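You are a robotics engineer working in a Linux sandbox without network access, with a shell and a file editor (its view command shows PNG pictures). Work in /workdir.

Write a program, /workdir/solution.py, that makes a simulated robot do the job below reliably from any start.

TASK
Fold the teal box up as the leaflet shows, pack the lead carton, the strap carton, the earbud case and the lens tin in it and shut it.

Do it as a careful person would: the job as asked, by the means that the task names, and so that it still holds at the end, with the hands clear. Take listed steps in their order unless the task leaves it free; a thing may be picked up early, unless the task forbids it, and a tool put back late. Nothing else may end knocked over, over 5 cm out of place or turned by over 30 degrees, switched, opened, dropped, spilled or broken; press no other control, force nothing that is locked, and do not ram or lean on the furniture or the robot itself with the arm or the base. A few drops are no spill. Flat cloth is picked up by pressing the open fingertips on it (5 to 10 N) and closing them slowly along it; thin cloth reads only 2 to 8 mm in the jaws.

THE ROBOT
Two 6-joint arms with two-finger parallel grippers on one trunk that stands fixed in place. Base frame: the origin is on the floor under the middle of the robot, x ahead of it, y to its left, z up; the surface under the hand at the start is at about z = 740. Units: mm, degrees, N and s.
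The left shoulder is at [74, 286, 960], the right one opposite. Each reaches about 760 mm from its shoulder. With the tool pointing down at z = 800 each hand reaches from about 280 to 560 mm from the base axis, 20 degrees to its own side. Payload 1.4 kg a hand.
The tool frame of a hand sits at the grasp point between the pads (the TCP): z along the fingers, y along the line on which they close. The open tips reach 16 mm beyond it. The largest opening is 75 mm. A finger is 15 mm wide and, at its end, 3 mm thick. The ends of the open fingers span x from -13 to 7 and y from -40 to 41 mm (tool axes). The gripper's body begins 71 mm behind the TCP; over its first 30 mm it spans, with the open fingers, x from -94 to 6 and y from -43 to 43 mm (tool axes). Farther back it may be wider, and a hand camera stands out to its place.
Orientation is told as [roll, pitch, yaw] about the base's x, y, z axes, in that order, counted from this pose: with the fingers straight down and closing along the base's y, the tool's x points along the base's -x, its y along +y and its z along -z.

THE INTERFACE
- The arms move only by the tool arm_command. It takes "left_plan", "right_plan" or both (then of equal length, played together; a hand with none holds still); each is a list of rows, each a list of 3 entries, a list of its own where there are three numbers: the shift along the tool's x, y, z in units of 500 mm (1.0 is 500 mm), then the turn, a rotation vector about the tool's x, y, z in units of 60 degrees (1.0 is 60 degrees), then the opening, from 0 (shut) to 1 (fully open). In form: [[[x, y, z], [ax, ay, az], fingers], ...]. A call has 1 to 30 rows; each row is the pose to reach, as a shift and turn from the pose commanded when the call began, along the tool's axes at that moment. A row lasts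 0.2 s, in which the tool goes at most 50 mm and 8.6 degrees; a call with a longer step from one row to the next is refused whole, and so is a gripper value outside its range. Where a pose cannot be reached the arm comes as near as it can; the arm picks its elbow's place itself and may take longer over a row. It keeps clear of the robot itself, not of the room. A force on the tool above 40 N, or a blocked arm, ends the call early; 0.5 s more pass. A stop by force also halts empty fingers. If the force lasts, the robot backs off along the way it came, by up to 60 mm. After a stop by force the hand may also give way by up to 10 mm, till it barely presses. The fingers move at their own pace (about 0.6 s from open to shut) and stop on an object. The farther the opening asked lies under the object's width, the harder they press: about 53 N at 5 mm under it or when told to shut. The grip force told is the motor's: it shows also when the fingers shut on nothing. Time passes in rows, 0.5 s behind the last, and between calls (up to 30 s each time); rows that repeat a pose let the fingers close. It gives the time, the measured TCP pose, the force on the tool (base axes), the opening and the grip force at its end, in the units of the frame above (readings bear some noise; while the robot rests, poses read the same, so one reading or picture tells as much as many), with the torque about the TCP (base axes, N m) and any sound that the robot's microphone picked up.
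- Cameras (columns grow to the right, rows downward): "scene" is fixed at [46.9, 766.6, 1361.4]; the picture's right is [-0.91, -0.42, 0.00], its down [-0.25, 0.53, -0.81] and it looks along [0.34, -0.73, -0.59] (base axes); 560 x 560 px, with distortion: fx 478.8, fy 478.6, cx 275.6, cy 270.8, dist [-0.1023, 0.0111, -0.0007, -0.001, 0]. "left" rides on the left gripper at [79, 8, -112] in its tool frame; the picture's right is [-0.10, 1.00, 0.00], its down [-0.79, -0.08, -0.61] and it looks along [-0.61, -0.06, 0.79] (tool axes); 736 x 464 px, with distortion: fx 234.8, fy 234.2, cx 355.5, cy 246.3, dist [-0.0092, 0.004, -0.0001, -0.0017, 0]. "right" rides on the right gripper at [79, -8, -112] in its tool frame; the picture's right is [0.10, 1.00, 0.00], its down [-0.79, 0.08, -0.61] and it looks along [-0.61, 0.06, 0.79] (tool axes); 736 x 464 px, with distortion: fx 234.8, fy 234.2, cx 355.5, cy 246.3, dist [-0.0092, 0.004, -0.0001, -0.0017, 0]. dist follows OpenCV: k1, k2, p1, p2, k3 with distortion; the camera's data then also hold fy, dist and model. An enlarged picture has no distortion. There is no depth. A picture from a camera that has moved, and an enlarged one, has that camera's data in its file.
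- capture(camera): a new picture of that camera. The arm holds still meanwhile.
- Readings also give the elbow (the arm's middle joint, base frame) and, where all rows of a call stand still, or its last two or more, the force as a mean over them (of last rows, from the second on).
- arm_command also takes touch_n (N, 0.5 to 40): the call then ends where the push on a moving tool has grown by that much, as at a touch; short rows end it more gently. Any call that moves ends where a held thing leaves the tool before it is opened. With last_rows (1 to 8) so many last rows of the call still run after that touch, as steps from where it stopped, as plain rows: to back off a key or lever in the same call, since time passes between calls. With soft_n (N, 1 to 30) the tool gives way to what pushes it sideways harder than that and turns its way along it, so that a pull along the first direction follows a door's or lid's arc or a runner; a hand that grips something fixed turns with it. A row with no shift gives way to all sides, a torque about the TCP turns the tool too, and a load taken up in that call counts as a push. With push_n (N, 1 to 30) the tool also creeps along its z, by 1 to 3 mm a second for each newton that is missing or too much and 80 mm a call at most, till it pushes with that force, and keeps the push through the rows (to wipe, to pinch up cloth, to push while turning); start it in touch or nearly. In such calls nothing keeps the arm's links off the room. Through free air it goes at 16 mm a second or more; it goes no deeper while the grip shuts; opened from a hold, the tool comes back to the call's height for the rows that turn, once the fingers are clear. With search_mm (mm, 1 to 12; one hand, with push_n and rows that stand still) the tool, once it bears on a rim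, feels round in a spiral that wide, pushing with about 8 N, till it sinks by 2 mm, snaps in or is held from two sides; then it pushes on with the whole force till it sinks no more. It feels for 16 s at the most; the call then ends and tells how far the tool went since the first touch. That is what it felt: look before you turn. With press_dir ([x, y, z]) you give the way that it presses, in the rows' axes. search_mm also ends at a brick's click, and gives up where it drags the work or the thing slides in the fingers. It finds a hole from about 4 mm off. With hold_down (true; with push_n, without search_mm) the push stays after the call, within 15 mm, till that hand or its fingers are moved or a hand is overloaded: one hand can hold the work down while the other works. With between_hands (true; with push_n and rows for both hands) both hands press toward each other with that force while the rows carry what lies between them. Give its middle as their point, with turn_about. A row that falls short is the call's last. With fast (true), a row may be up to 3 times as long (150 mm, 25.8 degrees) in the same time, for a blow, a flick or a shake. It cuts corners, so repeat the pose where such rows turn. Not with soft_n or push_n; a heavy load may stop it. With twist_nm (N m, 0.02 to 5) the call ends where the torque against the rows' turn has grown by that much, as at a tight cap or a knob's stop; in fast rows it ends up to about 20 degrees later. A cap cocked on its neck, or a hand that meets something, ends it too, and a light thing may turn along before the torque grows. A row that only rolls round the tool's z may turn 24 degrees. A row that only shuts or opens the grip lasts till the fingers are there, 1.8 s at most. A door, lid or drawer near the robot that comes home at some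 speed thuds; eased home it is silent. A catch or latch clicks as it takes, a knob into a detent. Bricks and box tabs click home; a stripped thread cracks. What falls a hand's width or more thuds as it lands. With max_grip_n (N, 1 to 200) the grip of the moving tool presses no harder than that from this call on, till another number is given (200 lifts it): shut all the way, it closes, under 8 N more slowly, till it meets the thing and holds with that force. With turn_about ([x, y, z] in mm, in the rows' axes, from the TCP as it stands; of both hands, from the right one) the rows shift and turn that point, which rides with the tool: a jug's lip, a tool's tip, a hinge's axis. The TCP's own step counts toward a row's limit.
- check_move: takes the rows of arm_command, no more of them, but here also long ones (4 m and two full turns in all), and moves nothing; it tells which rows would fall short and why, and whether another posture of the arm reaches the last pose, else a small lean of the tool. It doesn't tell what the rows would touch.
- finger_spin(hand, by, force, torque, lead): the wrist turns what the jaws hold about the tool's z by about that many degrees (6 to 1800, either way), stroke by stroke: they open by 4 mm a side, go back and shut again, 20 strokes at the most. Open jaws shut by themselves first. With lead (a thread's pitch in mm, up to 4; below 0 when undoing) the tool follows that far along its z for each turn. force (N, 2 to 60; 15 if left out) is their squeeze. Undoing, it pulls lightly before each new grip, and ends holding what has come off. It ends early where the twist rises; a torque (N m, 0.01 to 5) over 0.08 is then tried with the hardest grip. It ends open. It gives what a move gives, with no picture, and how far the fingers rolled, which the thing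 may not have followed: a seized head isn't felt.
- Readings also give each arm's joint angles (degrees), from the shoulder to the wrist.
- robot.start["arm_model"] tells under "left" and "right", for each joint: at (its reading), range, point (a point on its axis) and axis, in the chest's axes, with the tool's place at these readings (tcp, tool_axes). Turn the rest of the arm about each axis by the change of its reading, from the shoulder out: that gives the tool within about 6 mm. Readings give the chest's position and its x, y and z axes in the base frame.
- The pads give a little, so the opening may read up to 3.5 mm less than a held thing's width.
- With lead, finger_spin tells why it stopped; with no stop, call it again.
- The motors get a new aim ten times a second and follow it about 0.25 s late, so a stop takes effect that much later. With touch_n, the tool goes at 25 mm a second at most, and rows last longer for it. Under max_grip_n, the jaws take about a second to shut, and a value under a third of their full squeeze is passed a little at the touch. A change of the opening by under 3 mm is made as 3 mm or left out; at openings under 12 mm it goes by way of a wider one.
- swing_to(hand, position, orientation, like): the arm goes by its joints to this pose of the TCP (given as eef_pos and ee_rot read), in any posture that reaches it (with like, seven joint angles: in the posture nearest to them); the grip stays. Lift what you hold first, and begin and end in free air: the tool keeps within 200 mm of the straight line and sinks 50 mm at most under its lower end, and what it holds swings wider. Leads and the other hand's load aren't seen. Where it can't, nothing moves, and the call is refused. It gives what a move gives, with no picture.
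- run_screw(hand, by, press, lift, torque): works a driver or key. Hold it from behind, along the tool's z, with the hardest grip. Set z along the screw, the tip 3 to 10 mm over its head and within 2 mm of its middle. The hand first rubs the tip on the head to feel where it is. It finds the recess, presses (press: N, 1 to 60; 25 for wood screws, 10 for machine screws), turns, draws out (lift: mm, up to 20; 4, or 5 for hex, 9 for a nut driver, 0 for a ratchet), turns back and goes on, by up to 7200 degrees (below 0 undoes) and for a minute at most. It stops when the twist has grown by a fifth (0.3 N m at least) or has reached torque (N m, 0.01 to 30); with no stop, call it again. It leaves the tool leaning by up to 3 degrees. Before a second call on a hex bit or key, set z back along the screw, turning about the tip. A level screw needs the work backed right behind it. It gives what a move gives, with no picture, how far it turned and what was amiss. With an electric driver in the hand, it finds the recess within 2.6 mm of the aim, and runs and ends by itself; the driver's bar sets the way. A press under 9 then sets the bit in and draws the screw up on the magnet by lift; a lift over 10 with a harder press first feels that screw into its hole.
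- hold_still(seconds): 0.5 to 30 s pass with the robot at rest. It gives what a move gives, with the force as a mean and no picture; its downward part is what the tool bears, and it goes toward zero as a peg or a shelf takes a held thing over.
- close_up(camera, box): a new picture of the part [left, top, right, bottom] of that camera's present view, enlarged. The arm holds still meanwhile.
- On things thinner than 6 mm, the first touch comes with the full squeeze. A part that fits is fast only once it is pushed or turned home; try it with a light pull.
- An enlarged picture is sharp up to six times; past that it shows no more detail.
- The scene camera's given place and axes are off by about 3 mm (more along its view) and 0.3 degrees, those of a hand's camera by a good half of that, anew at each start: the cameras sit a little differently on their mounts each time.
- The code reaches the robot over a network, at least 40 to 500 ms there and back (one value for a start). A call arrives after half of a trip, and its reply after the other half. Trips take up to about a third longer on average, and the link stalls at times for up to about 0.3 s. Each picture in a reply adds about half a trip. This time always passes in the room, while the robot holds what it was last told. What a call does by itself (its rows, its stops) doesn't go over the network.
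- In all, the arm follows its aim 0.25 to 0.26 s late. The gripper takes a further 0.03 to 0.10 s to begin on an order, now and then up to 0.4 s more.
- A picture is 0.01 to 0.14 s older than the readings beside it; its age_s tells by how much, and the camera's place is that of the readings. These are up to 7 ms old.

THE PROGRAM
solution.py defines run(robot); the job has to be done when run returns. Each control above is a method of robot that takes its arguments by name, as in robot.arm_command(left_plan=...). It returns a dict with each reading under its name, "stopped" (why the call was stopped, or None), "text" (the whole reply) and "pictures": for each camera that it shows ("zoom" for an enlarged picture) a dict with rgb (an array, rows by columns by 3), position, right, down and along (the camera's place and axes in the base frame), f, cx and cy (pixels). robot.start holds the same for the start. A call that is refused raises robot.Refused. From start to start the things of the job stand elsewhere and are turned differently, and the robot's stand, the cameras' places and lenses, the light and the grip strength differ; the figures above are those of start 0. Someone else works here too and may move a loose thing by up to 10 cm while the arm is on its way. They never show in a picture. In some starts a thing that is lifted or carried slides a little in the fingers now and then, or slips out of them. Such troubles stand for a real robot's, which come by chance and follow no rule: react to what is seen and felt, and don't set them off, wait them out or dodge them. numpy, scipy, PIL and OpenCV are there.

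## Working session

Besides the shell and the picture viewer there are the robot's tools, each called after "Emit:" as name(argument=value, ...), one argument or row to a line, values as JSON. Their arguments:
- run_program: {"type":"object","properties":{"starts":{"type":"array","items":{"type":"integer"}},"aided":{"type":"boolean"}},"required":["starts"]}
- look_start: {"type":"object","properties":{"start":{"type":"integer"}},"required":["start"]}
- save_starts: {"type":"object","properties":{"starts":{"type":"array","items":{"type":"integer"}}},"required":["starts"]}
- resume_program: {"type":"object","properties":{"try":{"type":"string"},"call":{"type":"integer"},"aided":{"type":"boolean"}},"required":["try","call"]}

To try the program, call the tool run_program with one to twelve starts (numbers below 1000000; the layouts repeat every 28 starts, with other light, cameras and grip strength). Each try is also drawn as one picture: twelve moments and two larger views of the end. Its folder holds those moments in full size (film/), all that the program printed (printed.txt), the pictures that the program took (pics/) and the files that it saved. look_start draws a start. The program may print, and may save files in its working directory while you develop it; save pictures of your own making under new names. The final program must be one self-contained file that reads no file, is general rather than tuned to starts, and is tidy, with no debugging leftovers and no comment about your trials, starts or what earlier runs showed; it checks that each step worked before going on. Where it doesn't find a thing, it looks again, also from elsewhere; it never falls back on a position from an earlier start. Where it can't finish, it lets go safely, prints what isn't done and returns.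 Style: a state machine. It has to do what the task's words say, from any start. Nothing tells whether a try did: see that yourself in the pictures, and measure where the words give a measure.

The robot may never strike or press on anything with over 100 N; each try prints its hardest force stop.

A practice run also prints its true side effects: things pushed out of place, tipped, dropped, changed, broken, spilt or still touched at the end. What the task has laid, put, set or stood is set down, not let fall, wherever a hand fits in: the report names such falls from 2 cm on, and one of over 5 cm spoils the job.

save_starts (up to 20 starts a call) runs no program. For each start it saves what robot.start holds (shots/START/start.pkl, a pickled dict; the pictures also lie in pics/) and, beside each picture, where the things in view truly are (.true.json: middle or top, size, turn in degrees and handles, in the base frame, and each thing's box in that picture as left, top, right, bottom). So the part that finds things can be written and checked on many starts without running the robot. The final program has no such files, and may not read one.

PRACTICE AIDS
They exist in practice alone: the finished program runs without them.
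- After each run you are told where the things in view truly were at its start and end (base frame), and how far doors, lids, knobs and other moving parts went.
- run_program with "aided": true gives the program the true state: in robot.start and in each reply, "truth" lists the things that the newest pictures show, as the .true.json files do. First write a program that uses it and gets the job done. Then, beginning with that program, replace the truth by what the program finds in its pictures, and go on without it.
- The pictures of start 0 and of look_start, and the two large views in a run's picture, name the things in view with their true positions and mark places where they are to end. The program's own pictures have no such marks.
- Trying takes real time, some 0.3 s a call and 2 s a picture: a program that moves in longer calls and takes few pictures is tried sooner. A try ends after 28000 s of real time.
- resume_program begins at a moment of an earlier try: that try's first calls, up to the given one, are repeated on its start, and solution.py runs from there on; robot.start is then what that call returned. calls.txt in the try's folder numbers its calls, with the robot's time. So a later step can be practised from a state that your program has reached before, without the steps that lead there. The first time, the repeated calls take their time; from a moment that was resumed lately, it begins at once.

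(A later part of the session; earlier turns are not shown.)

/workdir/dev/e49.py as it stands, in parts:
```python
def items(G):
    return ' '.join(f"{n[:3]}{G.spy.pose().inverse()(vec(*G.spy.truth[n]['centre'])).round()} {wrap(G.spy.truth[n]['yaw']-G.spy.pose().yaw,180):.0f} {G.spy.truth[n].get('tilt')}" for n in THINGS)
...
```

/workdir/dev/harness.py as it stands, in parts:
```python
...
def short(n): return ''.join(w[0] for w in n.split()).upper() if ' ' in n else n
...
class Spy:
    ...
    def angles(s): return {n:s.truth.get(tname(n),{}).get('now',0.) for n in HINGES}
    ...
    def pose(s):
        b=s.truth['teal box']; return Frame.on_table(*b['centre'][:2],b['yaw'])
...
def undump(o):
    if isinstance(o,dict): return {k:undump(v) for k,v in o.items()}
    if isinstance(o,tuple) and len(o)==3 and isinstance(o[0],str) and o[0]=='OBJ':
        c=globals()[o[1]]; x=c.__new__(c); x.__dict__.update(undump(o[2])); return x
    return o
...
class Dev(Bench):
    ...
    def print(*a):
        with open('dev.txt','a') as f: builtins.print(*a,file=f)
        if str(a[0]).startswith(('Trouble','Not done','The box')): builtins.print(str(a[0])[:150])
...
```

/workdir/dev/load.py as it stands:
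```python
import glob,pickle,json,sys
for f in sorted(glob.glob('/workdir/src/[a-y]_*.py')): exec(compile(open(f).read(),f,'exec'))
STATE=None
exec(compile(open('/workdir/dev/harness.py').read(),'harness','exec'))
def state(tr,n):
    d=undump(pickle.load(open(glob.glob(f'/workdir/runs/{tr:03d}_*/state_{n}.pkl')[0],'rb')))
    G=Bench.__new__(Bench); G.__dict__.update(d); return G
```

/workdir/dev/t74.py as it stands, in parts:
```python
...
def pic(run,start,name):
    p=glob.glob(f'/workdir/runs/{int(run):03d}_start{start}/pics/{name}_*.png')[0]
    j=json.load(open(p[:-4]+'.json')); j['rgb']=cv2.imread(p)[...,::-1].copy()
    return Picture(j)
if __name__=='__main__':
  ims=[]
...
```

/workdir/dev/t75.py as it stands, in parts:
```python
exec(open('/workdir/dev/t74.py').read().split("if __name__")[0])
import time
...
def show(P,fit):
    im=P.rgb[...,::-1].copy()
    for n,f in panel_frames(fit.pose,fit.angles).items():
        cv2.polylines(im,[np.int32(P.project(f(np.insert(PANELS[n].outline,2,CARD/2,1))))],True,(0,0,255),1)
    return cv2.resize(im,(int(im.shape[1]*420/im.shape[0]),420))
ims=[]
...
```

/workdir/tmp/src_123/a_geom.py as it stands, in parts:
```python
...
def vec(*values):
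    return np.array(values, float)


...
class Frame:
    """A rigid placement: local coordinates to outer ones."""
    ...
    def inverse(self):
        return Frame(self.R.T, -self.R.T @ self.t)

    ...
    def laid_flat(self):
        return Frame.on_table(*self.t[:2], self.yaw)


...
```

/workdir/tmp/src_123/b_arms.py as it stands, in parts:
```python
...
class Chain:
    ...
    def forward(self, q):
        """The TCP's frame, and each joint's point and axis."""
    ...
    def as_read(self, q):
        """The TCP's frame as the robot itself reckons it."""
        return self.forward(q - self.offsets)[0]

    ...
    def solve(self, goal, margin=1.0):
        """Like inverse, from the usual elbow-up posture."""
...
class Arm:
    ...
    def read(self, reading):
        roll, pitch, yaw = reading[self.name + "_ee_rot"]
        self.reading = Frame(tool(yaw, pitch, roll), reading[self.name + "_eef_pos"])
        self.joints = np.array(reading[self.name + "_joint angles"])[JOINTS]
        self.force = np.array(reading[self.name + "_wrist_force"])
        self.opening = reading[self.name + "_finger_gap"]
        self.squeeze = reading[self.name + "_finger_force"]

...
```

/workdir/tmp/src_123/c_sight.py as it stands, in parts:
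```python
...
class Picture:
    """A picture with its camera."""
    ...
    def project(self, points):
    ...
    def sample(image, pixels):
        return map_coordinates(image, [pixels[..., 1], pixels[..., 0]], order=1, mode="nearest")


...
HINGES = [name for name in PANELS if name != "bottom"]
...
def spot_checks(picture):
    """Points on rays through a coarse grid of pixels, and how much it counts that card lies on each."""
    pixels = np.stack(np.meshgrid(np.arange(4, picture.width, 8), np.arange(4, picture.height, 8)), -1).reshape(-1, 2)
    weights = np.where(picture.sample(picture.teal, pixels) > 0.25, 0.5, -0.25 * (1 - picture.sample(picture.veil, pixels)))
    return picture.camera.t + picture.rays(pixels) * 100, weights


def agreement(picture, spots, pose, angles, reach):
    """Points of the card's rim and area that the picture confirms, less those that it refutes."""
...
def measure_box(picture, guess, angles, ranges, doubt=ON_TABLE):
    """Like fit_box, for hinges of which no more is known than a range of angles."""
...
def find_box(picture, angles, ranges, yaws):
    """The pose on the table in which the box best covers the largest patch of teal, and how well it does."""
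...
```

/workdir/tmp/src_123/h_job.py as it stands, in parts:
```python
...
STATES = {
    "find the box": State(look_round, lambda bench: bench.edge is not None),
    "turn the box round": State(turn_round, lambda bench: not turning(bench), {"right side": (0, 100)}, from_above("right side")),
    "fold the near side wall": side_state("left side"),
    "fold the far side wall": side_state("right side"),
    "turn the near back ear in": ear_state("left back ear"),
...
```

Emit:
run_program(
  starts=[100],
  aided=true,
)

```text
start 100: the program ran to its end; ended at 1520 s after 550 calls; force stops 0; side effects: none; picture: runs/127_start100/film.png
truly, at the start (base frame, mm): teal box middle [389.0, 210.0, 742.0], turned 11.0 degrees; lead carton middle [424.0, -203.0, 750.0], turned 160.0 degrees; teal box inside top [389.0, 212.0, 743.0], turned 11.0 degrees; strap carton middle [587.0, 56.0, 748.0], turned -97.0 degrees; earbud case middle [383.0, -83.0, 750.0], turned 99.0 degrees; lens tin middle [317.0, -201.0, 749.0], turned -45.0 degrees; teal box left side middle [268.0, 186.0, 742.0], turned to -0.0 degrees (shut 90.0, open 0.0); teal box back wall middle [369.0, 311.0, 742.0], turned to -0.1 degrees (shut 90.0, open 0.0); teal box left back ear middle [248.0, 286.0, 742.0], turned to -0.0 degrees (shut 90.0, open 0.0); teal box front wall middle [409.0, 109.0, 742.0], turned to 0.0 degrees (shut 90.0, open 0.0); teal box left front ear middle [289.0, 85.0, 742.0], turned to -0.0 degrees (shut 90.0, open 0.0); teal box wall top middle [415.0, 79.0, 742.0], turned to -0.0 degrees (shut 90.0, open 0.0); teal box right side middle [510.0, 234.0, 742.0], turned to -0.0 degrees (shut 90.0, open 0.0); teal box inner wall middle [421.0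, 50.0, 742.0], turned to 0.0 degrees (shut 90.0, open 0.0); yellow lead middle [387.0, -435.0, 742.0]; teal box lid middle [349.0, 407.0, 741.0], turned to 0.1 degrees (shut 90.0, open 0.0)
truly, at the end (base frame, mm): teal box middle [362.0, 26.0, 742.0], turned -15.0 degrees; lead carton middle [295.0, -314.0, 750.0], turned -179.0 degrees; teal box inside top [362.0, 28.0, 743.0], turned -15.0 degrees; strap carton middle [430.0, -244.0, 748.0], turned 178.0 degrees; earbud case middle [349.0, -243.0, 750.0], turned -1.0 degrees; lens tin middle [287.0, -244.0, 749.0], turned 45.0 degrees
truly, parts that move: teal box left side turns from 90 (shut) to 0 (open) degrees: -0 at the start, -0 to 151.3 on the way, 88.8 at the end; teal box back wall turns from 90 (shut) to 0 (open) degrees: -0.1 at the start, -1.7 to 0.7 on the way, -0 at the end; teal box left back ear turns from 90 (shut) to 0 (open) degrees: -0 at the start, -39 to 150.9 on the way, 88.3 at the end; teal box front wall turns from 90 (shut) to 0 (open) degrees: 0 at the start, -2.3 to 1.1 on the way, 0.4 at the end; teal box left front ear turns from 90 (shut) to 0 (open) degrees: -0 at the start, -38.7 to 151.6 on the way, 89.3 at the end; teal box wall top turns from 90 (shut) to 0 (open) degrees: -0 at the start, -0.2 to 0.5 on the way, -0 at the end; teal box right side turns from 90 (shut) to 0 (open) degrees: -0 at the start, -0 to 150.1 on the way, 89 at the end; teal box inner wall turns from 90 (shut) to 0 (open) degrees: 0 at the start, 0 to 1.2 on the way, 0.2 at the end
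Trouble in 'fold the near side wall': the strap carton is no longer where it was.
The box is folded, packed and shut.
```

```bash
cd /workdir; grep -v "sight\|picked\|seen" runs/127_start100/dev.txt | cut -c1-170 | head -70; grep -c picked runs/127_start100/dev.txt; grep -n "sight\|seen\|rake\|Trouble" runs/127_start100/dev.txt | head -70 | cut -c1-120
```

```text
== find the box [0] t=0
[4] S 1.00 [393 211] 11 err [5. 2.] 0  | off 
[30] S 0.99 [393 211] 11 err [5. 2.] 0  | off 
     calibrated 9 [-1.   0.4 -0.8 -2.3  0.2  1.5  0.7  0.1 -1.  -3.6 -0.   1.9 10.5  3.8  0.8] 1.3
[32] S 1.00 [403 216] 12 err [4. 3.] 1  | off 
     edge 258
[34] S 1.00 [403 216] 12 err [4. 3.] 1  | off 
== fold the near side wall [34] t=78
     rake strap carton 0 [ 29. -90.   0.] [-132.8 -181.6    0. ]
Trouble in 'fold the near side wall': the strap carton is no longer where it was.
[107] S 1.00 [403 216] 12 err [4. 3.] 1 LS=2 LFE=-0 LBE=0 | off 
[110] V 366 1.00 LS=-2/-0 LFE=3/-0 LBE=-1/-0 | off 
== fold the near side wall [111] t=278
     rake strap carton 0 [ 25. -90.   0.] [-160.2 -235.7    0. ]
     rake strap carton 0 [ 29. -90.   0.] [-160.6 -235.5    0. ]
     rake strap carton 0 [ 29. -90.   0.] [-161.  -235.2    0. ]
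     rake strap carton 0 [ 29. -90.   0.] [-161.5 -234.8    0. ]
     rake strap carton 0 [ 29. -90.   0.] [-153.2 -222.3    0. ]
     rake strap carton 0 [ 29. -90.   0.] [-162.2 -234.3    0. ]
     rake strap carton 0 [ 29. -90.   0.] [-119.6 -258.7    0. ]
     rake strap carton 0 [ 29. -90.   0.] [-120.5 -258.3    0. ]
     rake strap carton 0 [ 29. -90.   0.] [-121.5 -257.8    0. ]
     rake strap carton 0 [ 29. -90.   0.] [-115.5 -244.1    0. ]
     rake strap carton 0 [ 29. -90.   0.] [-109.5 -230.3    0. ]
     rake strap carton 0 [ 29. -90.   0.] [-110.7 -229.7    0. ]
     rake strap carton 0 [ 29. -90.   0.] [-104.8 -215.9    0. ]
     rake strap carton 0 [ 29. -90.   0.] [-105.5 -215.6    0. ]
     rake strap carton 0 [ 29. -90.   0.] [ -99.6 -201.8    0. ]
     rake strap carton 0 [52.  0. 20.] [-100.2 -201.5    0. ]
[311] S 1.00 [403 216] 12 err [4. 3.] 1  | off 
[322] S 0.96 [427 212] 13 err [5. 2.] 1  | off 
     squeeze 36 0 13.9 8.3 [-2.  -1.5 25.7]
     rolled -3.3 15.3 [-1.8 -0.7 22.1]
[340] l 211 1.00 LS=17 | true LS=14
     side 135 15 8
     taken 13.8 2.1 53.0 [-1.8  1.4  2.3]
[357] l 246 1.00 LS=89 LFE=0 LBE=-19 | true LS=88 LFE=-18 LBE=-19
[361] S 0.98 [435 156] 30 err [4. 3.] 1 LS=91 LFE=-8 LBE=-19 | off 
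[364] V 332 0.81 LS=89/88 LFE=-17/-18 LBE=-21/-19 | off 
== fold the far side wall [365] t=988
[380] S 0.92 [389 156] 30 err [4. 2.] 1  | off 
     squeeze 36 0 11.1 8.8 [ 3.6 -0.6 24.8]
     rolled -2.6 11.3 [ 3.9  1.  18.7]
[398] l 241 0.86 RS=17 | true RS=16
     side 135 15 8
     taken 13.2 2.1 53.1 [5.5 0.9 4.4]
[413] l 230 1.00 RS=89 RFE=-13 RBE=-20 | true RS=89 RFE=-15 RBE=-15
[417] S 0.91 [385 156] 30 err [5. 2.] 1 RS=90 RFE=-13 RBE=-16 | off 
[420] V 237 0.92 RS=90/89 RFE=-15/-15 RBE=-18/-15 | off 
== turn the near back ear in [421] t=1157
[437] S 0.95 [377 130] -5 err [5. 2.] 1  | off 
[440] r 190 0.54  | true LS=88 LFE=-18 LBE=-18 RS=89 RFE=-15 RBE=-15 [361 125 742] -6.0 
     left back ear -20.8 152.0 0.0
     twisted 2.1 -0.1
[462] S 0.95 [379 130] -6 err [6. 2.] 1 LBE=91 | off 
[466] V 397 0.99 LBE=90/88 | off 
== turn the far back ear in [467] t=1284
     right back ear -19.2 152.0 -10.0
     twisted 2.1 -0.1
[493] S 0.96 [379 130] -6 err [6. 2.] 1 RBE=91 | off 
[496] V 232 0.89 RBE=91/88 | off 
== turn the near front ear in [497] t=1372
[511] S 0.96 [381  32] -14 err [5. 3.] 1  | off 
     left front ear -17.7 90.3 0.0
     twisted 2.1 -0.0
     left front ear 52.8 152.0 0.0
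     twisted 2.1 -0.5
[546] S 0.92 [380  32] -15 err [5. 3.] 0 LFE=90 | off 
[549] V 337 0.96 LFE=88/89 | off 
The box is folded, packed and shut.
4
9:     seen earb 0.98 stra 0.96 stra 0.96 lead 0.96 lead 0.96 lens 0.95 lens 0.79 earb 0.71 earb 0.65
10:     sight 90.8 84.2 -2.0 1.5 7.5
11:     sight 91.4 68.0 -0.5 2.5 4.0
13:     seen earb 0.98 lead 0.97 lead 0.97 stra 0.96 stra 0.96 lens 0.95 lens 0.79 earb 0.71 earb 0.68
14:     sight 99.9 100.0 -2.2 -2.0 2.0
15:     sight 99.6 100.0 -2.0 1.5 -2.0
17:     seen earb 0.98 lead 0.97 lead 0.97 stra 0.97 stra 0.97 lens 0.94 lens 0.79 earb 0.71 earb 0.66
18:     sight 98.3 100.0 2.5 0.0 4.0
19:     sight 97.9 100.0 -0.2 0.0 -1.0
21:     seen earb 0.99 lead 0.97 lead 0.97 stra 0.96 stra 0.96 lens 0.96 lens 0.79 earb 0.74 earb 0.66
22:     rake strap carton 0 [ 29. -90.   0.] [-132.8 -181.6    0. ]
23:     sight 99.8 100.0 0.2 -6.5 -4.0
24:     sight 38.3 31.7 -5.5 -20.5 -11.0
25:Trouble in 'fold the near side wall': the strap carton is no longer where it was.
29:     seen earb 0.99 stra 0.97 stra 0.97 lead 0.97 lead 0.97 lens 0.96 lens 0.78 earb 0.74 earb 0.65
30:     rake strap carton 0 [ 25. -90.   0.] [-160.2 -235.7    0. ]
31:     sight 96.0 100.0 4.5 -8.2 -2.0
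32:     sight 98.5 99.8 -0.8 0.8 0.0
33:     seen earb 0.99 stra 0.98 stra 0.98 lead 0.96 lead 0.96 lens 0.96 lens 0.79 earb 0.74 earb 0.68
34:     rake strap carton 0 [ 29. -90.   0.] [-160.6 -235.5    0. ]
35:     sight 95.9 100.0 4.2 -8.0 1.0
36:     sight 100.0 99.9 0.0 0.0 0.0
37:     seen earb 0.99 stra 0.97 stra 0.97 lens 0.96 lead 0.96 lead 0.96 lens 0.79 earb 0.74 earb 0.67
38:     rake strap carton 0 [ 29. -90.   0.] [-161.  -235.2    0. ]
39:     sight 95.7 99.9 3.0 -7.8 -3.5
40:     sight 100.0 99.5 2.0 0.5 0.0
41:     seen earb 0.99 stra 0.97 stra 0.97 lead 0.96 lead 0.96 lens 0.96 lens 0.78 earb 0.74 earb 0.68
42:     rake strap carton 0 [ 29. -90.   0.] [-161.5 -234.8    0. ]
43:     sight 98.1 100.0 3.8 -7.8 0.0
44:     sight 100.0 100.0 1.0 2.0 0.0
45:     seen earb 0.99 stra 0.96 stra 0.96 lead 0.96 lead 0.96 lens 0.96 lens 0.78 earb 0.75 earb 0.68
46:     rake strap carton 0 [ 29. -90.   0.] [-153.2 -222.3    0. ]
47:     sight 99.1 99.9 2.8 -7.5 0.5
48:     sight 100.0 99.3 0.0 1.0 0.0
49:     seen earb 0.99 lead 0.98 lead 0.98 stra 0.96 stra 0.96 lens 0.96 lens 0.78 earb 0.74 earb 0.67
50:     rake strap carton 0 [ 29. -90.   0.] [-162.2 -234.3    0. ]
51:     sight 99.6 100.0 3.0 -8.2 -1.5
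52:     sight 100.0 100.0 0.0 2.0 0.0
53:     seen earb 0.99 lead 0.97 lead 0.97 stra 0.97 stra 0.97 lens 0.96 lens 0.79 earb 0.74 earb 0.67
54:     rake strap carton 0 [ 29. -90.   0.] [-119.6 -258.7    0. ]
55:     sight 99.6 100.0 3.2 -7.2 -1.5
56:     sight 100.0 100.0 0.5 1.0 0.0
57:     seen earb 0.99 stra 0.97 stra 0.97 lead 0.96 lead 0.96 lens 0.96 lens 0.79 earb 0.74 earb 0.65
58:     rake strap carton 0 [ 29. -90.   0.] [-120.5 -258.3    0. ]
59:     sight 99.2 100.0 3.0 -7.5 -0.5
60:     sight 100.0 100.0 0.0 1.0 0.0
61:     seen earb 0.99 lead 0.97 lead 0.97 stra 0.97 stra 0.97 lens 0.96 lens 0.79 earb 0.74 earb 0.68
62:     rake strap carton 0 [ 29. -90.   0.] [-121.5 -257.8    0. ]
63:     sight 98.5 100.0 3.8 -7.5 -0.5
64:     sight 100.0 100.0 0.5 1.5 0.0
65:     seen earb 0.99 lead 0.97 lead 0.97 stra 0.97 stra 0.97 lens 0.96 lens 0.78 earb 0.74 earb 0.66
66:     rake strap carton 0 [ 29. -90.   0.] [-115.5 -244.1    0. ]
67:     sight 98.8 100.0 2.2 -7.0 -1.0
68:     sight 100.0 100.0 0.5 1.5 0.0
69:     seen earb 0.99 lead 0.97 lead 0.97 stra 0.96 stra 0.96 lens 0.96 lens 0.79 earb 0.74 earb 0.67
70:     rake strap carton 0 [ 29. -90.   0.] [-109.5 -230.3    0. ]
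71:     sight 98.7 100.0 2.0 -8.0 -3.5
72:     sight 100.0 100.0 0.0 1.0 0.0
73:     seen earb 0.99 lead 0.97 lead 0.97 stra 0.96 stra 0.96 lens 0.96 lens 0.78 earb 0.74 earb 0.67
74:     rake strap carton 0 [ 29. -90.   0.] [-110.7 -229.7    0. ]
75:     sight 99.3 100.0 2.8 -6.8 -3.0
76:     sight 100.0 100.0 0.0 1.0 0.0
77:     seen earb 0.99 lead 0.97 lead 0.97 stra 0.97 stra 0.97 lens 0.96 lens 0.79 earb 0.74 earb 0.66
78:     rake strap carton 0 [ 29. -90.   0.] [-104.8 -215.9    0. ]
79:     sight 97.7 100.0 2.0 -6.2 -2.5
80:     sight 100.0 100.0 1.0 1.0 0.0
81:     seen earb 0.99 lead 0.97 lead 0.97 stra 0.97 stra 0.97 lens 0.96 lens 0.78 earb 0.75 earb 0.67
82:     rake strap carton 0 [ 29. -90.   0.] [-105.5 -215.6    0. ]
83:     sight 98.1 100.0 2.5 -6.2 -2.0
84:     sight 100.0 100.0 0.0 1.0 0.0
```

```bash
cd /workdir && sh dev/l.sh 127 100 112 150 | cut -c1-170; sed -n 1,130p src/b_arms.py
```

```text
113 r n=28 p=[586.9,69.5,841.4] r=[-59.1,2.1,126.0] F=[0.4,0.3,1.7] g=0.0,40.8 q=[ 40  55  85 -19  95 -90]  
114 r n=3 p=[587.0,69.8,806.2] r=[-59.4,2.7,126.3] F=[-3.7,-3.2,1.7] g=0.0,40.2 q=[ 40  60  85 -24  95 -90]  
116 r n=3 p=[627.4,96.5,778.0] r=[-61.2,2.1,126.4] F=[-4.8,-2.8,2.5] g=0.0,40.8 q=[ 40  74  64 -19  94 -90]  
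118 r n=24 p=[565.1,9.6,735.7] r=[-58.7,1.5,127.7] F=[1.9,1.8,-2.4] g=0.0,40.6 q=[ 35  64 100 -42  89 -92]  
119 r n=4 p=[574.3,15.2,813.9] r=[-61.9,1.6,127.6] F=[2.1,1.0,-2.7] g=0.0,40.3 q=[ 35  52 102 -36  89 -92]  
120 r n=3 p=[573.1,14.1,852.7] r=[-61.7,1.6,127.6] F=[1.9,0.1,-1.4] g=0.0,40.8 q=[ 35  46 103 -31  89 -92]  
121 r n=30 p=[298.9,-90.4,1552.7] r=[-172.1,-46.6,-147.2] F=[-0.4,-1.1,-0.9] g=0.0,40.9 q=[ 41 -13  63  -3  88  -6]  
122 r n=2 p=[251.9,-120.7,1580.9] r=[-178.3,-42.6,-138.2] F=[0.5,-1.1,-1.1] g=0.0,41.2 q=[ 42 -16  59   0  89   0]  
124 r n=30 p=[589.0,77.4,942.1] r=[-64.5,-8.6,122.1] F=[1.4,1.0,1.6] g=0.0,41.0 q=[ 40  44  82 -11  94 -79]  
125 r n=4 p=[581.2,65.4,848.4] r=[-55.8,1.7,125.9] F=[-0.8,1.2,0.9] g=0.0,40.6 q=[ 40  52  85 -13  94 -89]  
126 r n=3 p=[582.5,65.4,810.5] r=[-55.9,2.3,126.2] F=[-1.6,0.3,2.3] g=0.0,40.9 q=[ 40  58  85 -18  95 -90]  
128 r n=3 p=[621.5,89.2,777.8] r=[-57.1,1.9,126.1] F=[-5.0,-3.0,2.2] g=0.0,40.7 q=[ 39  72  65 -14  94 -90]  
130 r n=24 p=[559.1,4.7,741.6] r=[-55.1,1.4,127.7] F=[1.9,0.8,-2.1] g=0.0,40.7 q=[ 35  60 101 -36  89 -92]  
131 r n=4 p=[567.0,9.4,814.3] r=[-58.0,1.6,127.6] F=[1.9,1.4,-2.3] g=0.0,40.5 q=[ 35  50 103 -31  89 -92]  
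132 r n=3 p=[568.6,9.3,856.0] r=[-57.9,1.5,127.5] F=[-0.6,0.2,-1.2] g=0.0,40.5 q=[ 35  44 102 -24  89 -92]  
133 r n=30 p=[252.9,-121.8,1580.7] r=[-178.4,-42.4,-138.2] F=[-0.8,-1.4,-1.7] g=0.0,40.5 q=[ 42 -17  60  -1  88   0]  
135 r n=30 p=[585.0,74.1,943.0] r=[-64.8,-8.6,121.8] F=[-0.4,0.5,1.0] g=0.0,41.1 q=[ 40  43  84 -13  94 -79]  
136 r n=2 p=[575.6,59.3,840.4] r=[-55.3,1.4,125.5] F=[0.0,0.3,0.3] g=0.0,41.4 q=[ 40  52  88 -15  94 -89]  
137 r n=3 p=[576.8,59.8,808.7] r=[-55.6,2.4,126.0] F=[-2.0,-0.6,1.8] g=0.0,41.0 q=[ 40  56  88 -20  95 -90]  
139 r n=3 p=[615.4,85.0,779.4] r=[-57.2,2.0,126.4] F=[-4.8,-2.9,1.6] g=0.0,41.0 q=[ 39  70  69 -16  94 -90]  
141 r n=24 p=[553.9,1.2,738.4] r=[-54.9,1.3,127.8] F=[1.5,2.3,-3.0] g=0.0,40.7 q=[ 35  60 103 -38  89 -92]  
142 r n=4 p=[562.7,6.4,815.3] r=[-58.1,1.5,127.6] F=[2.8,2.5,-1.8] g=0.0,40.8 q=[ 35  49 105 -32  89 -92]  
143 r n=3 p=[563.4,6.1,857.4] r=[-58.2,1.6,127.4] F=[-1.4,0.0,-0.9] g=0.0,40.6 q=[ 35  42 105 -25  89 -92]  
144 r n=30 p=[253.4,-121.5,1581.2] r=[-178.3,-42.4,-138.3] F=[-0.4,-1.2,-2.1] g=0.0,41.1 q=[ 42 -16  59  -1  88   0]  
146 r n=30 p=[574.6,61.0,885.5] r=[-59.1,-3.7,123.0] F=[0.0,0.4,-0.7] g=0.0,41.0 q=[ 40  46  89 -14  94 -83]  
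147 r n=1 p=[570.6,54.9,848.4] r=[-56.2,1.6,125.6] F=[-1.1,0.2,-0.3] g=0.0,40.9 q=[ 40  50  91 -16  95 -89]  
148 r n=3 p=[570.3,53.5,807.9] r=[-55.6,2.3,125.9] F=[-2.0,-1.2,0.8] g=0.0,40.8 q=[ 40  55  91 -21  95 -90]  
150 r n=3 p=[610.5,79.0,778.8] r=[-57.2,1.9,126.4] F=[-4.3,-2.5,2.0] g=0.0,41.1 q=[ 39  68  73 -18  93 -90]  
# -------------------------------------------------------------------- arms

JOINTS = [0, 1, 3, 4, 5, 6]                       # the readings that belong to moving joints
JOINT_PLAY = vec(0.27, 1.05, 0.8, 0.78, 0.78, 0.75)  # degrees by which friction holds a joint back
JOINT_SAG = vec(0.0, 0.1, 0.17, 0.05, 0.1, 0.0)
JOINT_STIFFNESS = vec(80, 80, 80, 11, 11, 11)     # N m / rad
STRAIGHT_ELBOW = 30.0
SPARE = vec(5, 5, 26, 6, 6, 6)                    # joint travel that a plan leaves unused
STRETCHED = vec(5, 5, 12, 4, 6, 5)                # the least of it, for a hand that does not push
MOST_BEND = vec(105, 23)                          # mm and degrees by which a command may lead the tool
HULL = vec((0, 0, 0), (79, 0, -112), (-60, 0, -90), (0, 0, -185))   # TCP, camera, gripper, wrist
STAND = vec(205, 180, 230, 200)                   # how near in x these may come to the robot's stand
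PARKED = vec(42, -15, 60, 0, 90, 0)               # high up, out of the scene camera's view
TIP = 16.0                                        # fingertips beyond the TCP
OPEN = 75.0

# A way point: the middle between the fingertips, the tool axes, the opening, the force that the
# hand is to exert and its point of attack seen from that middle. None keeps the last value.
At = namedtuple("At", "tip R gap push lever", defaults=(None, None, None, None, ZERO))


class Chain:
    """Kinematics of one arm, from the model that the robot tells."""

    def __init__(self, model, chest):
        self.zero = np.array(model["at"])[JOINTS]
        self.offsets = np.zeros(6)      # by which the joints truly stand beyond their readings
        self.low, self.high = np.array(model["range"], float)[JOINTS].T
        self.low[2] = STRAIGHT_ELBOW
        self.points = chest(np.array(model["point"])[JOINTS])
        self.axes = np.array([unit(chest.R @ a) for a in np.array(model["axis"])[JOINTS]])
        axes = Rotation.from_matrix(np.array(model["tool_axes"]).T).as_matrix()
        self.tcp = chest @ Frame(axes, model["tcp"])

    def forward(self, q):
        """The TCP's frame, and each joint's point and axis."""
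        R, t, points, axes = np.eye(3), ZERO, [], []
        for point, axis, angle in zip(self.points, self.axes, q + self.offsets - self.zero):
            points.append(R @ point + t)
            axes.append(R @ axis)
            Q = from_rotvec(axis * angle)
            R, t = R @ Q, t + R @ (point - Q @ point)
        return Frame(R, t) @ self.tcp, np.array(points), np.array(axes)

    def as_read(self, q):
        """The TCP's frame as the robot itself reckons it."""
        return self.forward(q - self.offsets)[0]

    def bend(self, q, load):
        """By how much the command has to lead the joints, for the fingertips to exert a load."""
        tcp, points, axes = self.forward(q)
        torque = np.cross(axes, (tcp(W * TIP) - points) / 1000) @ load[:3] + axes @ load[3:]
        bend = np.degrees(torque / JOINT_STIFFNESS)
        return bend / max(1.0, *(apart(tcp, self.forward(q + bend)[0]) / MOST_BEND))

    def inverse(self, goal, q, margin=1.0):
        """Joint angles near q for a TCP frame, and how far they miss it."""
        for _ in range(30):
            tcp, points, axes = self.forward(q)
            miss = np.r_[goal.t - tcp.t, np.radians(to_rotvec(goal.R @ tcp.R.T)) * 200]
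            if np.linalg.norm(miss) < 0.1:
                break
            J = np.vstack([np.cross(axes, tcp.t - points).T, axes.T * 200])
            step = np.degrees(np.linalg.solve(J.T @ J + 25 * np.eye(6), J.T @ miss))
            q = np.clip(q + step * min(1, 20 / np.abs(step).max()), self.low + margin, self.high - np.minimum(margin, 6))
        return q, np.linalg.norm(miss)

    def solve(self, goal, margin=1.0):
        """Like inverse, from the usual elbow-up posture."""
        shoulder = self.points[0]
        bearing = heading(goal.t - shoulder)
        roll = wrap(heading(goal.R[:, 1]) - 90 - bearing)
        mirror = np.sign(shoulder[1])
        return self.inverse(goal, vec(-mirror * bearing, 40, 95, 35, 90, np.clip(mirror * roll, -110, 110)), margin)


class Arm:
    """One arm: what it is meant to do, what it was told, and what it reads."""

    def __init__(self, name, reading):
        self.name = name
        chest = Frame(np.array(reading["chest axes"]).T, reading["chest position"])
        self.chain = Chain(reading["arm_model"][name], chest)
        self.gap = OPEN
        self.read(reading)
        self.told, self.astray = self.reading, False
        self.start_over()

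    def read(self, reading):
        roll, pitch, yaw = reading[self.name + "_ee_rot"]
        self.reading = Frame(tool(yaw, pitch, roll), reading[self.name + "_eef_pos"])
        self.joints = np.array(reading[self.name + "_joint angles"])[JOINTS]
        self.force = np.array(reading[self.name + "_wrist_force"])
        self.opening = reading[self.name + "_finger_gap"]
        self.squeeze = reading[self.name + "_finger_force"]

    def start_over(self):
        self.aim = self.joints
        self.sense, self.trim, self.load = np.zeros(6), np.zeros(6), np.zeros(6)

    def correction(self):
        """What turns a pose that the robot tells for this hand into the true one."""
        return self.chain.forward(self.joints)[0] @ self.chain.as_read(self.joints).inverse()

    def tip_in(self, frame):
        """The frame of the fingertips' middle, as measured, in the given frame."""
        return frame.inverse() @ self.correction() @ self.reading @ Frame(t=W * TIP)

    def aim_in(self, frame):
        return frame.inverse() @ self.chain.forward(self.aim)[0] @ Frame(t=W * TIP)

    @staticmethod
    def tcp_for(frame, tip, R):
        return frame @ Frame(R, tip - TIP * R[:, 2])

    @staticmethod
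    def load_for(frame, at):
        return np.r_[frame.R @ at.push, frame.R @ np.cross(at.lever, at.push) / 1000]

    def row(self, q, load, gap):
        """The pose to tell so that the soft, sticky joints come to q and exert the load."""
        self.sense = np.clip(self.sense + (q - self.aim) / 0.12, -1, 1)
        self.aim, self.load, self.gap = q, load, gap
        told = q + JOINT_PLAY * self.sense - JOINT_SAG + self.trim + self.chain.bend(q, load)
        return self.chain.as_read(np.clip(told, self.chain.low + 0.5, self.chain.high - 0.5)), gap

    def stations(self, frame, way):
        """Fingertip frame, load and opening: now and at each way point."""
        result = [(self.aim_in(frame), self.load, self.gap)]
        for at in way:
```

```bash
cd /workdir && for f in runs/1{1[0-9],2[0-2]}_start*/dev.txt; do n=$(grep -c "rake" $f); [ $n -gt 0 ] && echo "$f $n $(grep rake $f | awk '{print $2 substr($5,2) substr($6,1,3)}' | tr '\n' ' ')"; done | cut -c6-220
```

```text
118_start14/dev.txt 4 strap60.0. earbud29. earbud29. earbud60.0. 
118_start16/dev.txt 6 strap29. strap29. strap29. strap29. strap29. strap52.0. 
118_start17/dev.txt 1 lens60.0. 
118_start2/dev.txt 1 lead52.0. 
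118_start23/dev.txt 6 earbud29. earbud29. earbud29. earbud29. earbud29. earbud29. 
118_start25/dev.txt 9 strap29. strap29. strap29. strap29. strap29. strap29. strap29. strap52.0. lens52.0. 
118_start3/dev.txt 2 lens29. lens60.0. 
118_start8/dev.txt 1 lead60.0. 
118_start9/dev.txt 3 earbud29. earbud29. earbud60.0. 
122_start10/dev.txt 1 earbud60.0. 
122_start11/dev.txt 1 lead52.0. 
122_start13/dev.txt 1 lens60.0. 
122_start15/dev.txt 2 earbud29. earbud60.0. 
122_start19/dev.txt 2 strap52.0. earbud52.0. 
122_start23/dev.txt 2 earbud29. earbud60.0. 
122_start4/dev.txt 1 lens52.0. 
```

```bash
cd /workdir && cat > dev/t79.py <<'E'
import re,glob,collections
n=collections.Counter(); bad=collections.defaultdict(list)
for f in sorted(glob.glob('runs/1[12]*_start*/dev.txt')):
    if int(f[5:8])<116: continue
    st=None;S=None
    for l in open(f):
        if l.startswith('=='): st=l[3:].split(' [')[0]
        m=re.match(r'\[(\d+)\] S .*?err \[.*?\] \S+ (.*)\| off',l)
        if m: S=(m[1],dict((k,int(v)) for k,v in re.findall(r'(\w+)=(-?\d+)',m[2])))
        m=re.match(r'\[(\d+)\] V (\d+) (\S+) (.*)\| off',l)
        if m:
            for k,a,b,q in re.findall(r'(\w+)=(-?\d+)/(-?\d+)(\??)',m[4]):
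                if k not in S[1] or q: continue
                n[k]+=1; v,s=int(a)-int(b),S[1][k]-int(b)
                if abs(v)>8 or abs(s)>8: bad[k].append(f"{f[5:8]}:{f.split('start')[1].split('/')[0]}:{S[0]}:{m[1]} t{b} S{s:+d} V{v:+d}")
for k in n:
    b=bad[k]; print(k,n[k],'S bad',sum(abs(int(x.split()[2][1:]))>8 for x in b),'V bad',sum(abs(int(x.split()[3][1:]))>8 for x in b))
    print('    V:',' | '.join(x for x in b if abs(int(x.split()[3][1:]))>8)[:700]); print('    S:',' | '.join(x.split(' ',1)[1] for x in b if abs(int(x.split()[3][1:]))<=8)[:400])
E
python3 dev/t79.py
```

```text
LS 35 S bad 0 V bad 0
    V: 
    S: 
LFE 70 S bad 3 V bad 11
    V: 118:14:362:365 t88 S+1 V+18 | 118:16:472:475 t88 S+6 V+12 | 118:17:316:319 t88 S-1 V-14 | 118:7:429:432 t88 S-1 V-88 | 118:7:468:471 t88 S+0 V-88 | 118:7:507:510 t88 S+0 V-88 | 118:7:546:549 t88 S+0 V-88 | 118:7:585:588 t88 S+0 V-88 | 118:7:618:621 t88 S+0 V-88 | 118:7:657:660 t88 S+1 V-88 | 118:7:696:699 t88 S+0 V-88
    S: t54 S-20 V+0 | t-13 S+9 V+0 | t-18 S+10 V+1
LBE 60 S bad 0 V bad 1
    V: 118:17:232:235 t87 S+4 V+11
    S: 
RS 30 S bad 0 V bad 0
    V: 
    S: 
RFE 52 S bad 1 V bad 0
    V: 
    S: t-11 S+11 V-1
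RBE 53 S bad 1 V bad 0
    V: 
    S: t-14 S+13 V-3
front 230 S bad 13 V bad 0
    V: 
    S: t90 S-24 V-2 | t90 S-33 V-2 | t90 S-10 V-2 | t52 S-10 V-1 | t90 S-16 V-2 | t51 S-19 V-2 | t49 S-23 V-4 | t51 S-20 V-1 | t51 S-14 V-3 | t90 S-20 V-2 | t52 S+10 V-2 | t51 S+11 V+0 | t43 S-15 V-3
inner 69 S bad 15 V bad 28
    V: 118:1:461:464 t93 S+3 V+12 | 118:14:534:537 t92 S+4 V+16 | 118:16:677:680 t30 S+2 V+13 | 118:16:712:715 t59 S+1 V-9 | 118:16:748:751 t92 S+10 V-72 | 118:17:467:470 t94 S+46 V-24 | 118:2:508:511 t93 S+3 V+15 | 118:23:416:419 t93 S+3 V+13 | 118:25:567:570 t50 S+10 V-12 | 118:25:596:599 t64 S+73 V-9 | 118:25:631:634 t93 S+3 V+11 | 118:3:492:495 t62 S-4 V-10 | 118:5:514:517 t92 S+4 V-26 | 118:8:623:626 t93 S+3 V+14 | 118:9:431:434 t60 S-19 V-15 | 118:9:466:469 t93 S+3 V-25 | 120:25:407:410 t30 S+1 V+9 | 120:25:436:439 t50 S-6 V-12 | 122:0:558:561 t93 S+2 V-9 | 122:10:508:511 t91 S-62 V-11 | 122:13:515:518 t92 S+3 V-12 | 122:15:520:523 t94 S-89 V-10 | 122:18:442:445 t26 S+9 V+12 | 122:18:522:525 
    S: t66 S+41 V-6 | t6 S-10 V+1 | t32 S+22 V+4 | t67 S+74 V-5 | t68 S+73 V-6 | t32 S+12 V+2
back 191 S bad 16 V bad 1
    V: 118:23:463:466 t22 S-8 V-9
    S: t47 S+31 V-1 | t39 S+11 V+0 | t47 S+26 V+4 | t47 S+45 V+4 | t47 S+26 V+4 | t47 S+45 V+5 | t48 S+40 V+4 | t48 S+33 V+5 | t48 S+22 V-3 | t45 S+24 V+1 | t41 S+11 V-1 | t43 S+10 V+2 | t43 S+11 V-1 | t36 S-10 V+1 | t33 S-11 V+1 | t33 S-11 V+1
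lid 133 S bad 22 V bad 0
    V: 
    S: t26 S+65 V+0 | t26 S+53 V+1 | t22 S-10 V+1 | t28 S+49 V-4 | t29 S+48 V-4 | t29 S+47 V-4 | t30 S+46 V-5 | t30 S+45 V-5 | t30 S+49 V-5 | t95 S-12 V+2 | t95 S-10 V+2 | t30 S+54 V+3 | t29 S-25 V-2 | t10 S-14 V+3 | t4 S-10 V+3 | t9 S-13 V+1 | t9 S-13 V+3 | t4 S+13 V-1 | t7 S-12 V-4 | t6 S+15 V-1 | t6 S+16 V-1 | t95 S-11 V+5
LW 62 S bad 16 V bad 4
    V: 118:16:842:845 t90 S+4 V+20 | 118:17:776:779 t89 S-9 V-31 | 118:17:806:809 t89 S+0 V-33 | 122:4:819:822 t89 S+3 V-9
    S: t90 S+20 V+0 | t84 S-54 V+0 | t87 S-43 V-1 | t87 S-37 V-1 | t87 S-14 V+0 | t89 S+19 V-1 | t89 S-17 V-1 | t90 S-50 V+0 | t89 S+21 V-1 | t89 S-9 V-1 | t89 S-9 V+0 | t89 S+13 V-2 | t89 S+15 V-1 | t90 S+10 V-1 | t88 S+16 V+0
flap 32 S bad 15 V bad 14
    V: 118:1:804:807 t85 S-61 V-25 | 118:14:913:916 t85 S-1 V-27 | 118:16:1131:1134 t85 S-1 V-27 | 118:2:817:820 t85 S+5 V-27 | 118:25:1079:1082 t85 S+5 V-27 | 118:3:855:858 t85 S-1 V-27 | 118:5:855:858 t85 S-64 V-27 | 118:8:940:943 t85 S-49 V-29 | 122:10:824:827 t85 S-1 V-25 | 122:11:832:835 t85 S+0 V-10 | 122:15:835:838 t85 S-1 V-11 | 122:23:790:793 t85 S-1 V-28 | 122:4:819:822 t85 S-1 V-11 | 122:7:1018:1021 t85 S-75 V-10
    S: t60 S+30 V+1 | t58 S+18 V-2 | t57 S+25 V+3 | t57 S+33 V+2 | t57 S+25 V+1 | t58 S+32 V+3 | t58 S+10 V+4 | t58 S+16 V+4 | t59 S+31 V-1 | t59 S+27 V+3 | t85 S-53 V-1
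RW 7 S bad 1 V bad 3
    V: 118:1:804:807 t88 S+10 V+16 | 118:14:913:916 t88 S+4 V+16 | 118:16:1131:1134 t88 S+2 V+10
    S: 
```

```bash
cd /workdir && cat > dev/t80.py <<'E'
exec(open('/workdir/dev/load.py').read())
import re,random,time
from multiprocessing import Pool
note=lambda *a:None
cases=[]
for f in sorted(glob.glob('runs/1[12]*_start*/dev.txt')):
    if int(f[5:8])<116: continue
    for l in open(f):
        m=re.match(r'\[(\d+)\] S .*?err \[.*?\] \S+ (.*)\| off',l)
        if m: S=(m[1],dict((k,int(v)) for k,v in re.findall(r'(\w+)=(-?\d+)',m[2])))
        m=re.match(r'\[(\d+)\] V (\d+) (\S+) (.*)\| off',l)
        if m:
            e=[max(abs(int(a)-int(b)),abs(S[1][k]-int(b))) for k,a,b,q in re.findall(r'(\w+)=(-?\d+)/(-?\d+)(\??)',m[4]) if k.endswith('E') and k in S[1] and not q]
            if e: cases.append((max(e),f[:-8],int(S[0]),int(m[1])))
random.seed(1); good=[c for c in cases if c[0]<=7]; cases=[c for c in cases if c[0]>7]+random.sample(good,16)
def one(c):
    fits=[]
    for fn in (f'look_{c[2]:03d}',f'view_{c[3]:03d}'):
        d=undump(pickle.load(open(f'{c[1]}/{fn}.pkl','rb'))); P=Picture(d['data']); P.camera=d['camera']
        fits.append((P,measure_box(P,d['pose'],d['angles'],d['ranges']),spot_checks(P)))
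    out=f'{c[1][5:]}:{c[3]} '
    for n,(lo,hi) in d['ranges'].items():
        if n.endswith('ear'):
            a=np.arange(lo,hi+1,2.); M=np.array([[agreement(P,s,f.pose,{**f.angles,n:x},3) for x in a] for P,f,s in fits])
            t=d['truth'][n]; out+=f"{short(n)} t{t:.0f} S{fits[0][1].angles[n]-t:+.0f} V{fits[1][1].angles[n]-t:+.0f} J{a[M.sum(0).argmax()]-t:+.0f}; "
    return out
with Pool(2) as p:
    for o in p.imap(one,cases): print(o,flush=True)
E
time python3 dev/t80.py
```

```text
118_start14:309 LFE t54 S-19 V-0 J+0; 
118_start14:365 LFE t88 S-1 V+0 J-0; 
118_start16:475 LFE t88 S+1 V+0 J+0; 
118_start16:510 RFE t80 S+0 V+1 J+0; 
118_start17:235 LBE t87 S+4 V+2 J+5; 
118_start17:319 LFE t88 S-1 V-1 J-2; 
118_start7:432 LFE t88 S+0 V-1 J+0; 
118_start7:471 LFE t88 S+0 V-1 J+0; 
118_start7:510 LFE t88 S+0 V-2 J+0; 
118_start7:549 LFE t88 S+0 V-1 J+0; 
118_start7:588 LFE t88 S+0 V-1 J+0; 
118_start7:621 LFE t88 S+0 V-1 J+0; 
118_start7:660 LFE t88 S+0 V-1 J+0; 
118_start7:699 LFE t88 S+0 V-2 J+0; 
118_start8:271 RFE t-14 S+2 V+0 J+0; RBE t-14 S+2 V-2 J-2; 
118_start9:107 LFE t-16 S+1 V+1 J-0; LBE t-16 S-1 V-0 J+0; 
122_start0:151 LFE t-13 S+9 V+0 J+1; LBE t-13 S-0 V+1 J-1; 
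122_start18:208 RFE t-11 S+11 V-1 J+1; RBE t-11 S-0 V-3 J-1; 
127_start100:364 LFE t-18 S+10 V+1 J+2; LBE t-19 S-0 V-2 J+1; 
118_start25:89 LFE t-39 S+2 V+3 J+3; LBE t-39 S-1 V-2 J-1; 
122_start7:333 LBE t89 S+1 V+1 J+1; 
118_start16:417 RBE t82 S+3 V+3 J+2; 
118_start9:164 RFE t-16 S+2 V+0 J+0; RBE t-16 S-2 V-2 J-2; 
118_start23:190 LBE t89 S+5 V+2 J+5; 
122_start23:219 RBE t88 S+4 V+2 J+4; 
122_start19:372 LFE t89 S-2 V-1 J-1; 
122_start20:355 RBE t88 S+2 V+3 J+2; 
122_start13:360 LFE t89 S-1 V-1 J-1; 
118_start7:231 LFE t-32 S+0 V+2 J-0; LBE t-32 S+3 V+2 J+0; 
118_start2:246 LBE t87 S+3 V+1 J+3; 
122_start23:144 RFE t-24 S+1 V+0 J+0; RBE t-24 S-1 V-3 J-2; 
118_start14:184 RFE t-11 S+1 V+0 J+1; RBE t-11 S-0 V-2 J-1; 
122_start15:215 LFE t-14 S+1 V+1 J+0; LBE t-15 S-1 V-0 J-1; 
122_start18:381 RFE t89 S-0 V-0 J-1; 
118_start1:132 LFE t-12 S-0 V+1 J+2; LBE t-12 S-1 V-1 J+2; 
real	7m47.609s
user	15m11.272s
sys	0m0.488s
```

```bash
cd /workdir && cat > dev/t81.py <<'E'
exec(open('/workdir/dev/t75.py').read().split("ims=[]")[0])
G=state(127,365)
def calibrated(nm):
    P=pic(123,100,nm)
    if P.width<700 or P.height>500: P.camera=G.scene_correction@P.camera; return P
    h='left' if glob.glob(f'runs/123_start100/pics/{nm}_left.png') else 'right'; s=1 if h=='left' else -1; c=getattr(G,h).chain
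    R=Rotation.from_matrix(np.array([[-.10*s,1,0],[-.79,-.08*s,-.61],[-.61,-.06*s,.79]]).T).as_matrix()
    tcp=P.camera@Frame(R,vec(79,8*s,-112)).inverse()
    off=c.offsets; c.offsets=np.zeros(6); q,m=c.solve(tcp); c.offsets=off
    P.camera=c.forward(q)[0]@c.as_read(q).inverse()@P.camera; return P
B=dict.fromkeys(HINGES,0.0); ims=[]
K=('left side','left front ear','left back ear','right side','right front ear','right back ear')
def pr(n,f): print(n,f.pose.t.round(),round(f.pose.yaw),[round(float(f.angles[k])) for k in K],f.matched,round(f.share,2),f.good)
steps=[('265','268','fold the near side wall',{'left side':88,'left front ear':-20,'left back ear':-20}),
       ('324','327','fold the far side wall',{'right side':89,'right front ear':-18,'right back ear':-18}),
       ('370','374','turn the near back ear in',{'left back ear':89}),('402','405','turn the far back ear in',{'right back ear':89})]
for sc,nm,st,new in steps:
    B.update(new); R=STATES[st].ranges
    P=calibrated(sc); g,m=find_box(P,B,{},(-15,10,35)); box=measure_box(P,g,B,{}).pose.laid_flat()
    if sc=='265':
        f=measure_box(calibrated('260'),box,B,{'left side':(60,104),'left front ear':(-60,10),'left back ear':(-60,10)}); pr('260',f); B.update({k:f.angles[k] for k in K[:3]})
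    pr(sc,measure_box(P,box,B,R)); P=calibrated(nm); f=measure_box(P,box,B,R); pr(nm,f); B=f.angles
P=calibrated('420'); g,m=find_box(P,B,{},(-15,)); f=measure_box(P,g,B,{}); pr('420',f)
for nm in ('423','430'):
    P=calibrated(nm); f=measure_box(P,f.pose.laid_flat(),B,{}); pr(nm,f); ims.append(show(P,f))
cv2.imwrite('/workdir/tmp/a.png',np.hstack(ims))
E
python3 dev/t81.py
```

```text
260 [437. 152. 738.] 30 [89, 0, -17, 0, 0, 0] 252 0.91 True
265 [437. 153. 742.] 30 [90, -8, -16, 0, 0, 0] 432 1.0 True
268 [434. 153. 739.] 30 [88, 5, -18, 0, 0, 0] 320 0.8 True
324 [375. 156. 741.] 30 [88, 5, -15, 90, -16, -17] 315 0.84 True
327 [373. 159. 740.] 30 [88, 5, -18, 91, -18, -20] 245 0.94 True
370 [375. 130. 740.] -6 [88, 4, 91, 90, -18, -20] 432 0.91 True
374 [371. 131. 738.] -6 [89, 5, 91, 90, -20, -21] 363 0.94 True
402 [375. 130. 740.] -6 [88, 4, 91, 91, -18, 92] 435 0.93 True
405 [373. 131. 739.] -6 [89, 5, 91, 91, -18, 90] 229 0.91 True
420 [380.  30. 740.] -14 [88, 5, 92, 91, -18, 91] 438 0.91 True
423 [378.  32. 739.] -14 [88, 5, 91, 91, -18, 91] 244 0.73 True
430 [379.  36. 738.] -15 [87, 5, 91, 94, -17, 90] 170 0.78 True
```

```bash
cd /workdir && ls runs/123_start104/pics | grep png | head -75 | tr '\n' ' '; cat > dev/t82.py <<'E'
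exec(open('/workdir/dev/t74.py').read().split("if __name__")[0])
note=lambda *a:None
fs=sorted(f for f in os.listdir('runs/123_start104/pics') if f.endswith('png'))
ims=[]
for nm in ('005','045','716'):
    P=pic(123,104,nm); im=P.rgb[...,::-1].copy()
    for x in range(200,700,100):
        for y in range(-500,0,100):
            q=P.project(vec((x,y,740)))[0]; cv2.circle(im,tuple(np.int32(q)),2,(0,0,255),-1); cv2.putText(im,f'{x//100},{y//100}',tuple(np.int32(q)),0,.35,(0,255,255))
    ims.append(cv2.resize(im,(540,540)))
cv2.imwrite('tmp/a.png',np.hstack(ims))
E
python3 dev/t82.py
```

```text
000_left.png 000_right.png 000_scene.png 005_scene.png 006_zoom.png 009_left.png 011_left.png 014_left.png 016_left.png 019_left.png 025_right.png 027_right.png 030_right.png 032_right.png 035_right.png 039_scene.png 040_zoom.png 041_scene.png 042_zoom.png 043_scene.png 044_zoom.png 045_zoom.png 049_right.png 056_right.png 059_right.png 075_zoom.png 079_right.png 085_right.png 088_right.png 1001_right.png 1015_zoom.png 1020_right.png 1023_right.png 1037_zoom.png 1041_right.png 1044_right.png 104_zoom.png 1058_zoom.png 1062_right.png 1065_right.png 1079_zoom.png 107_right.png 1083_right.png 1086_right.png 1101_zoom.png 1105_right.png 1108_right.png 111_right.png 1122_zoom.png 1126_right.png 1129_right.png 1143_zoom.png 1147_right.png 1150_right.png 1165_zoom.png 1169_right.png 1172_right.png 1186_zoom.png 1190_right.png 1193_right.png 1207_zoom.png 1211_right.png 1214_right.png 1233_scene.png 1234_zoom.png 1237_right.png 1241_right.png 1242_right.png 1245_zoom.png 1249_right.png 1252_right.png 1266_zoom.png 1270_right.png 1273_right.png 127_zoom.png 
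```

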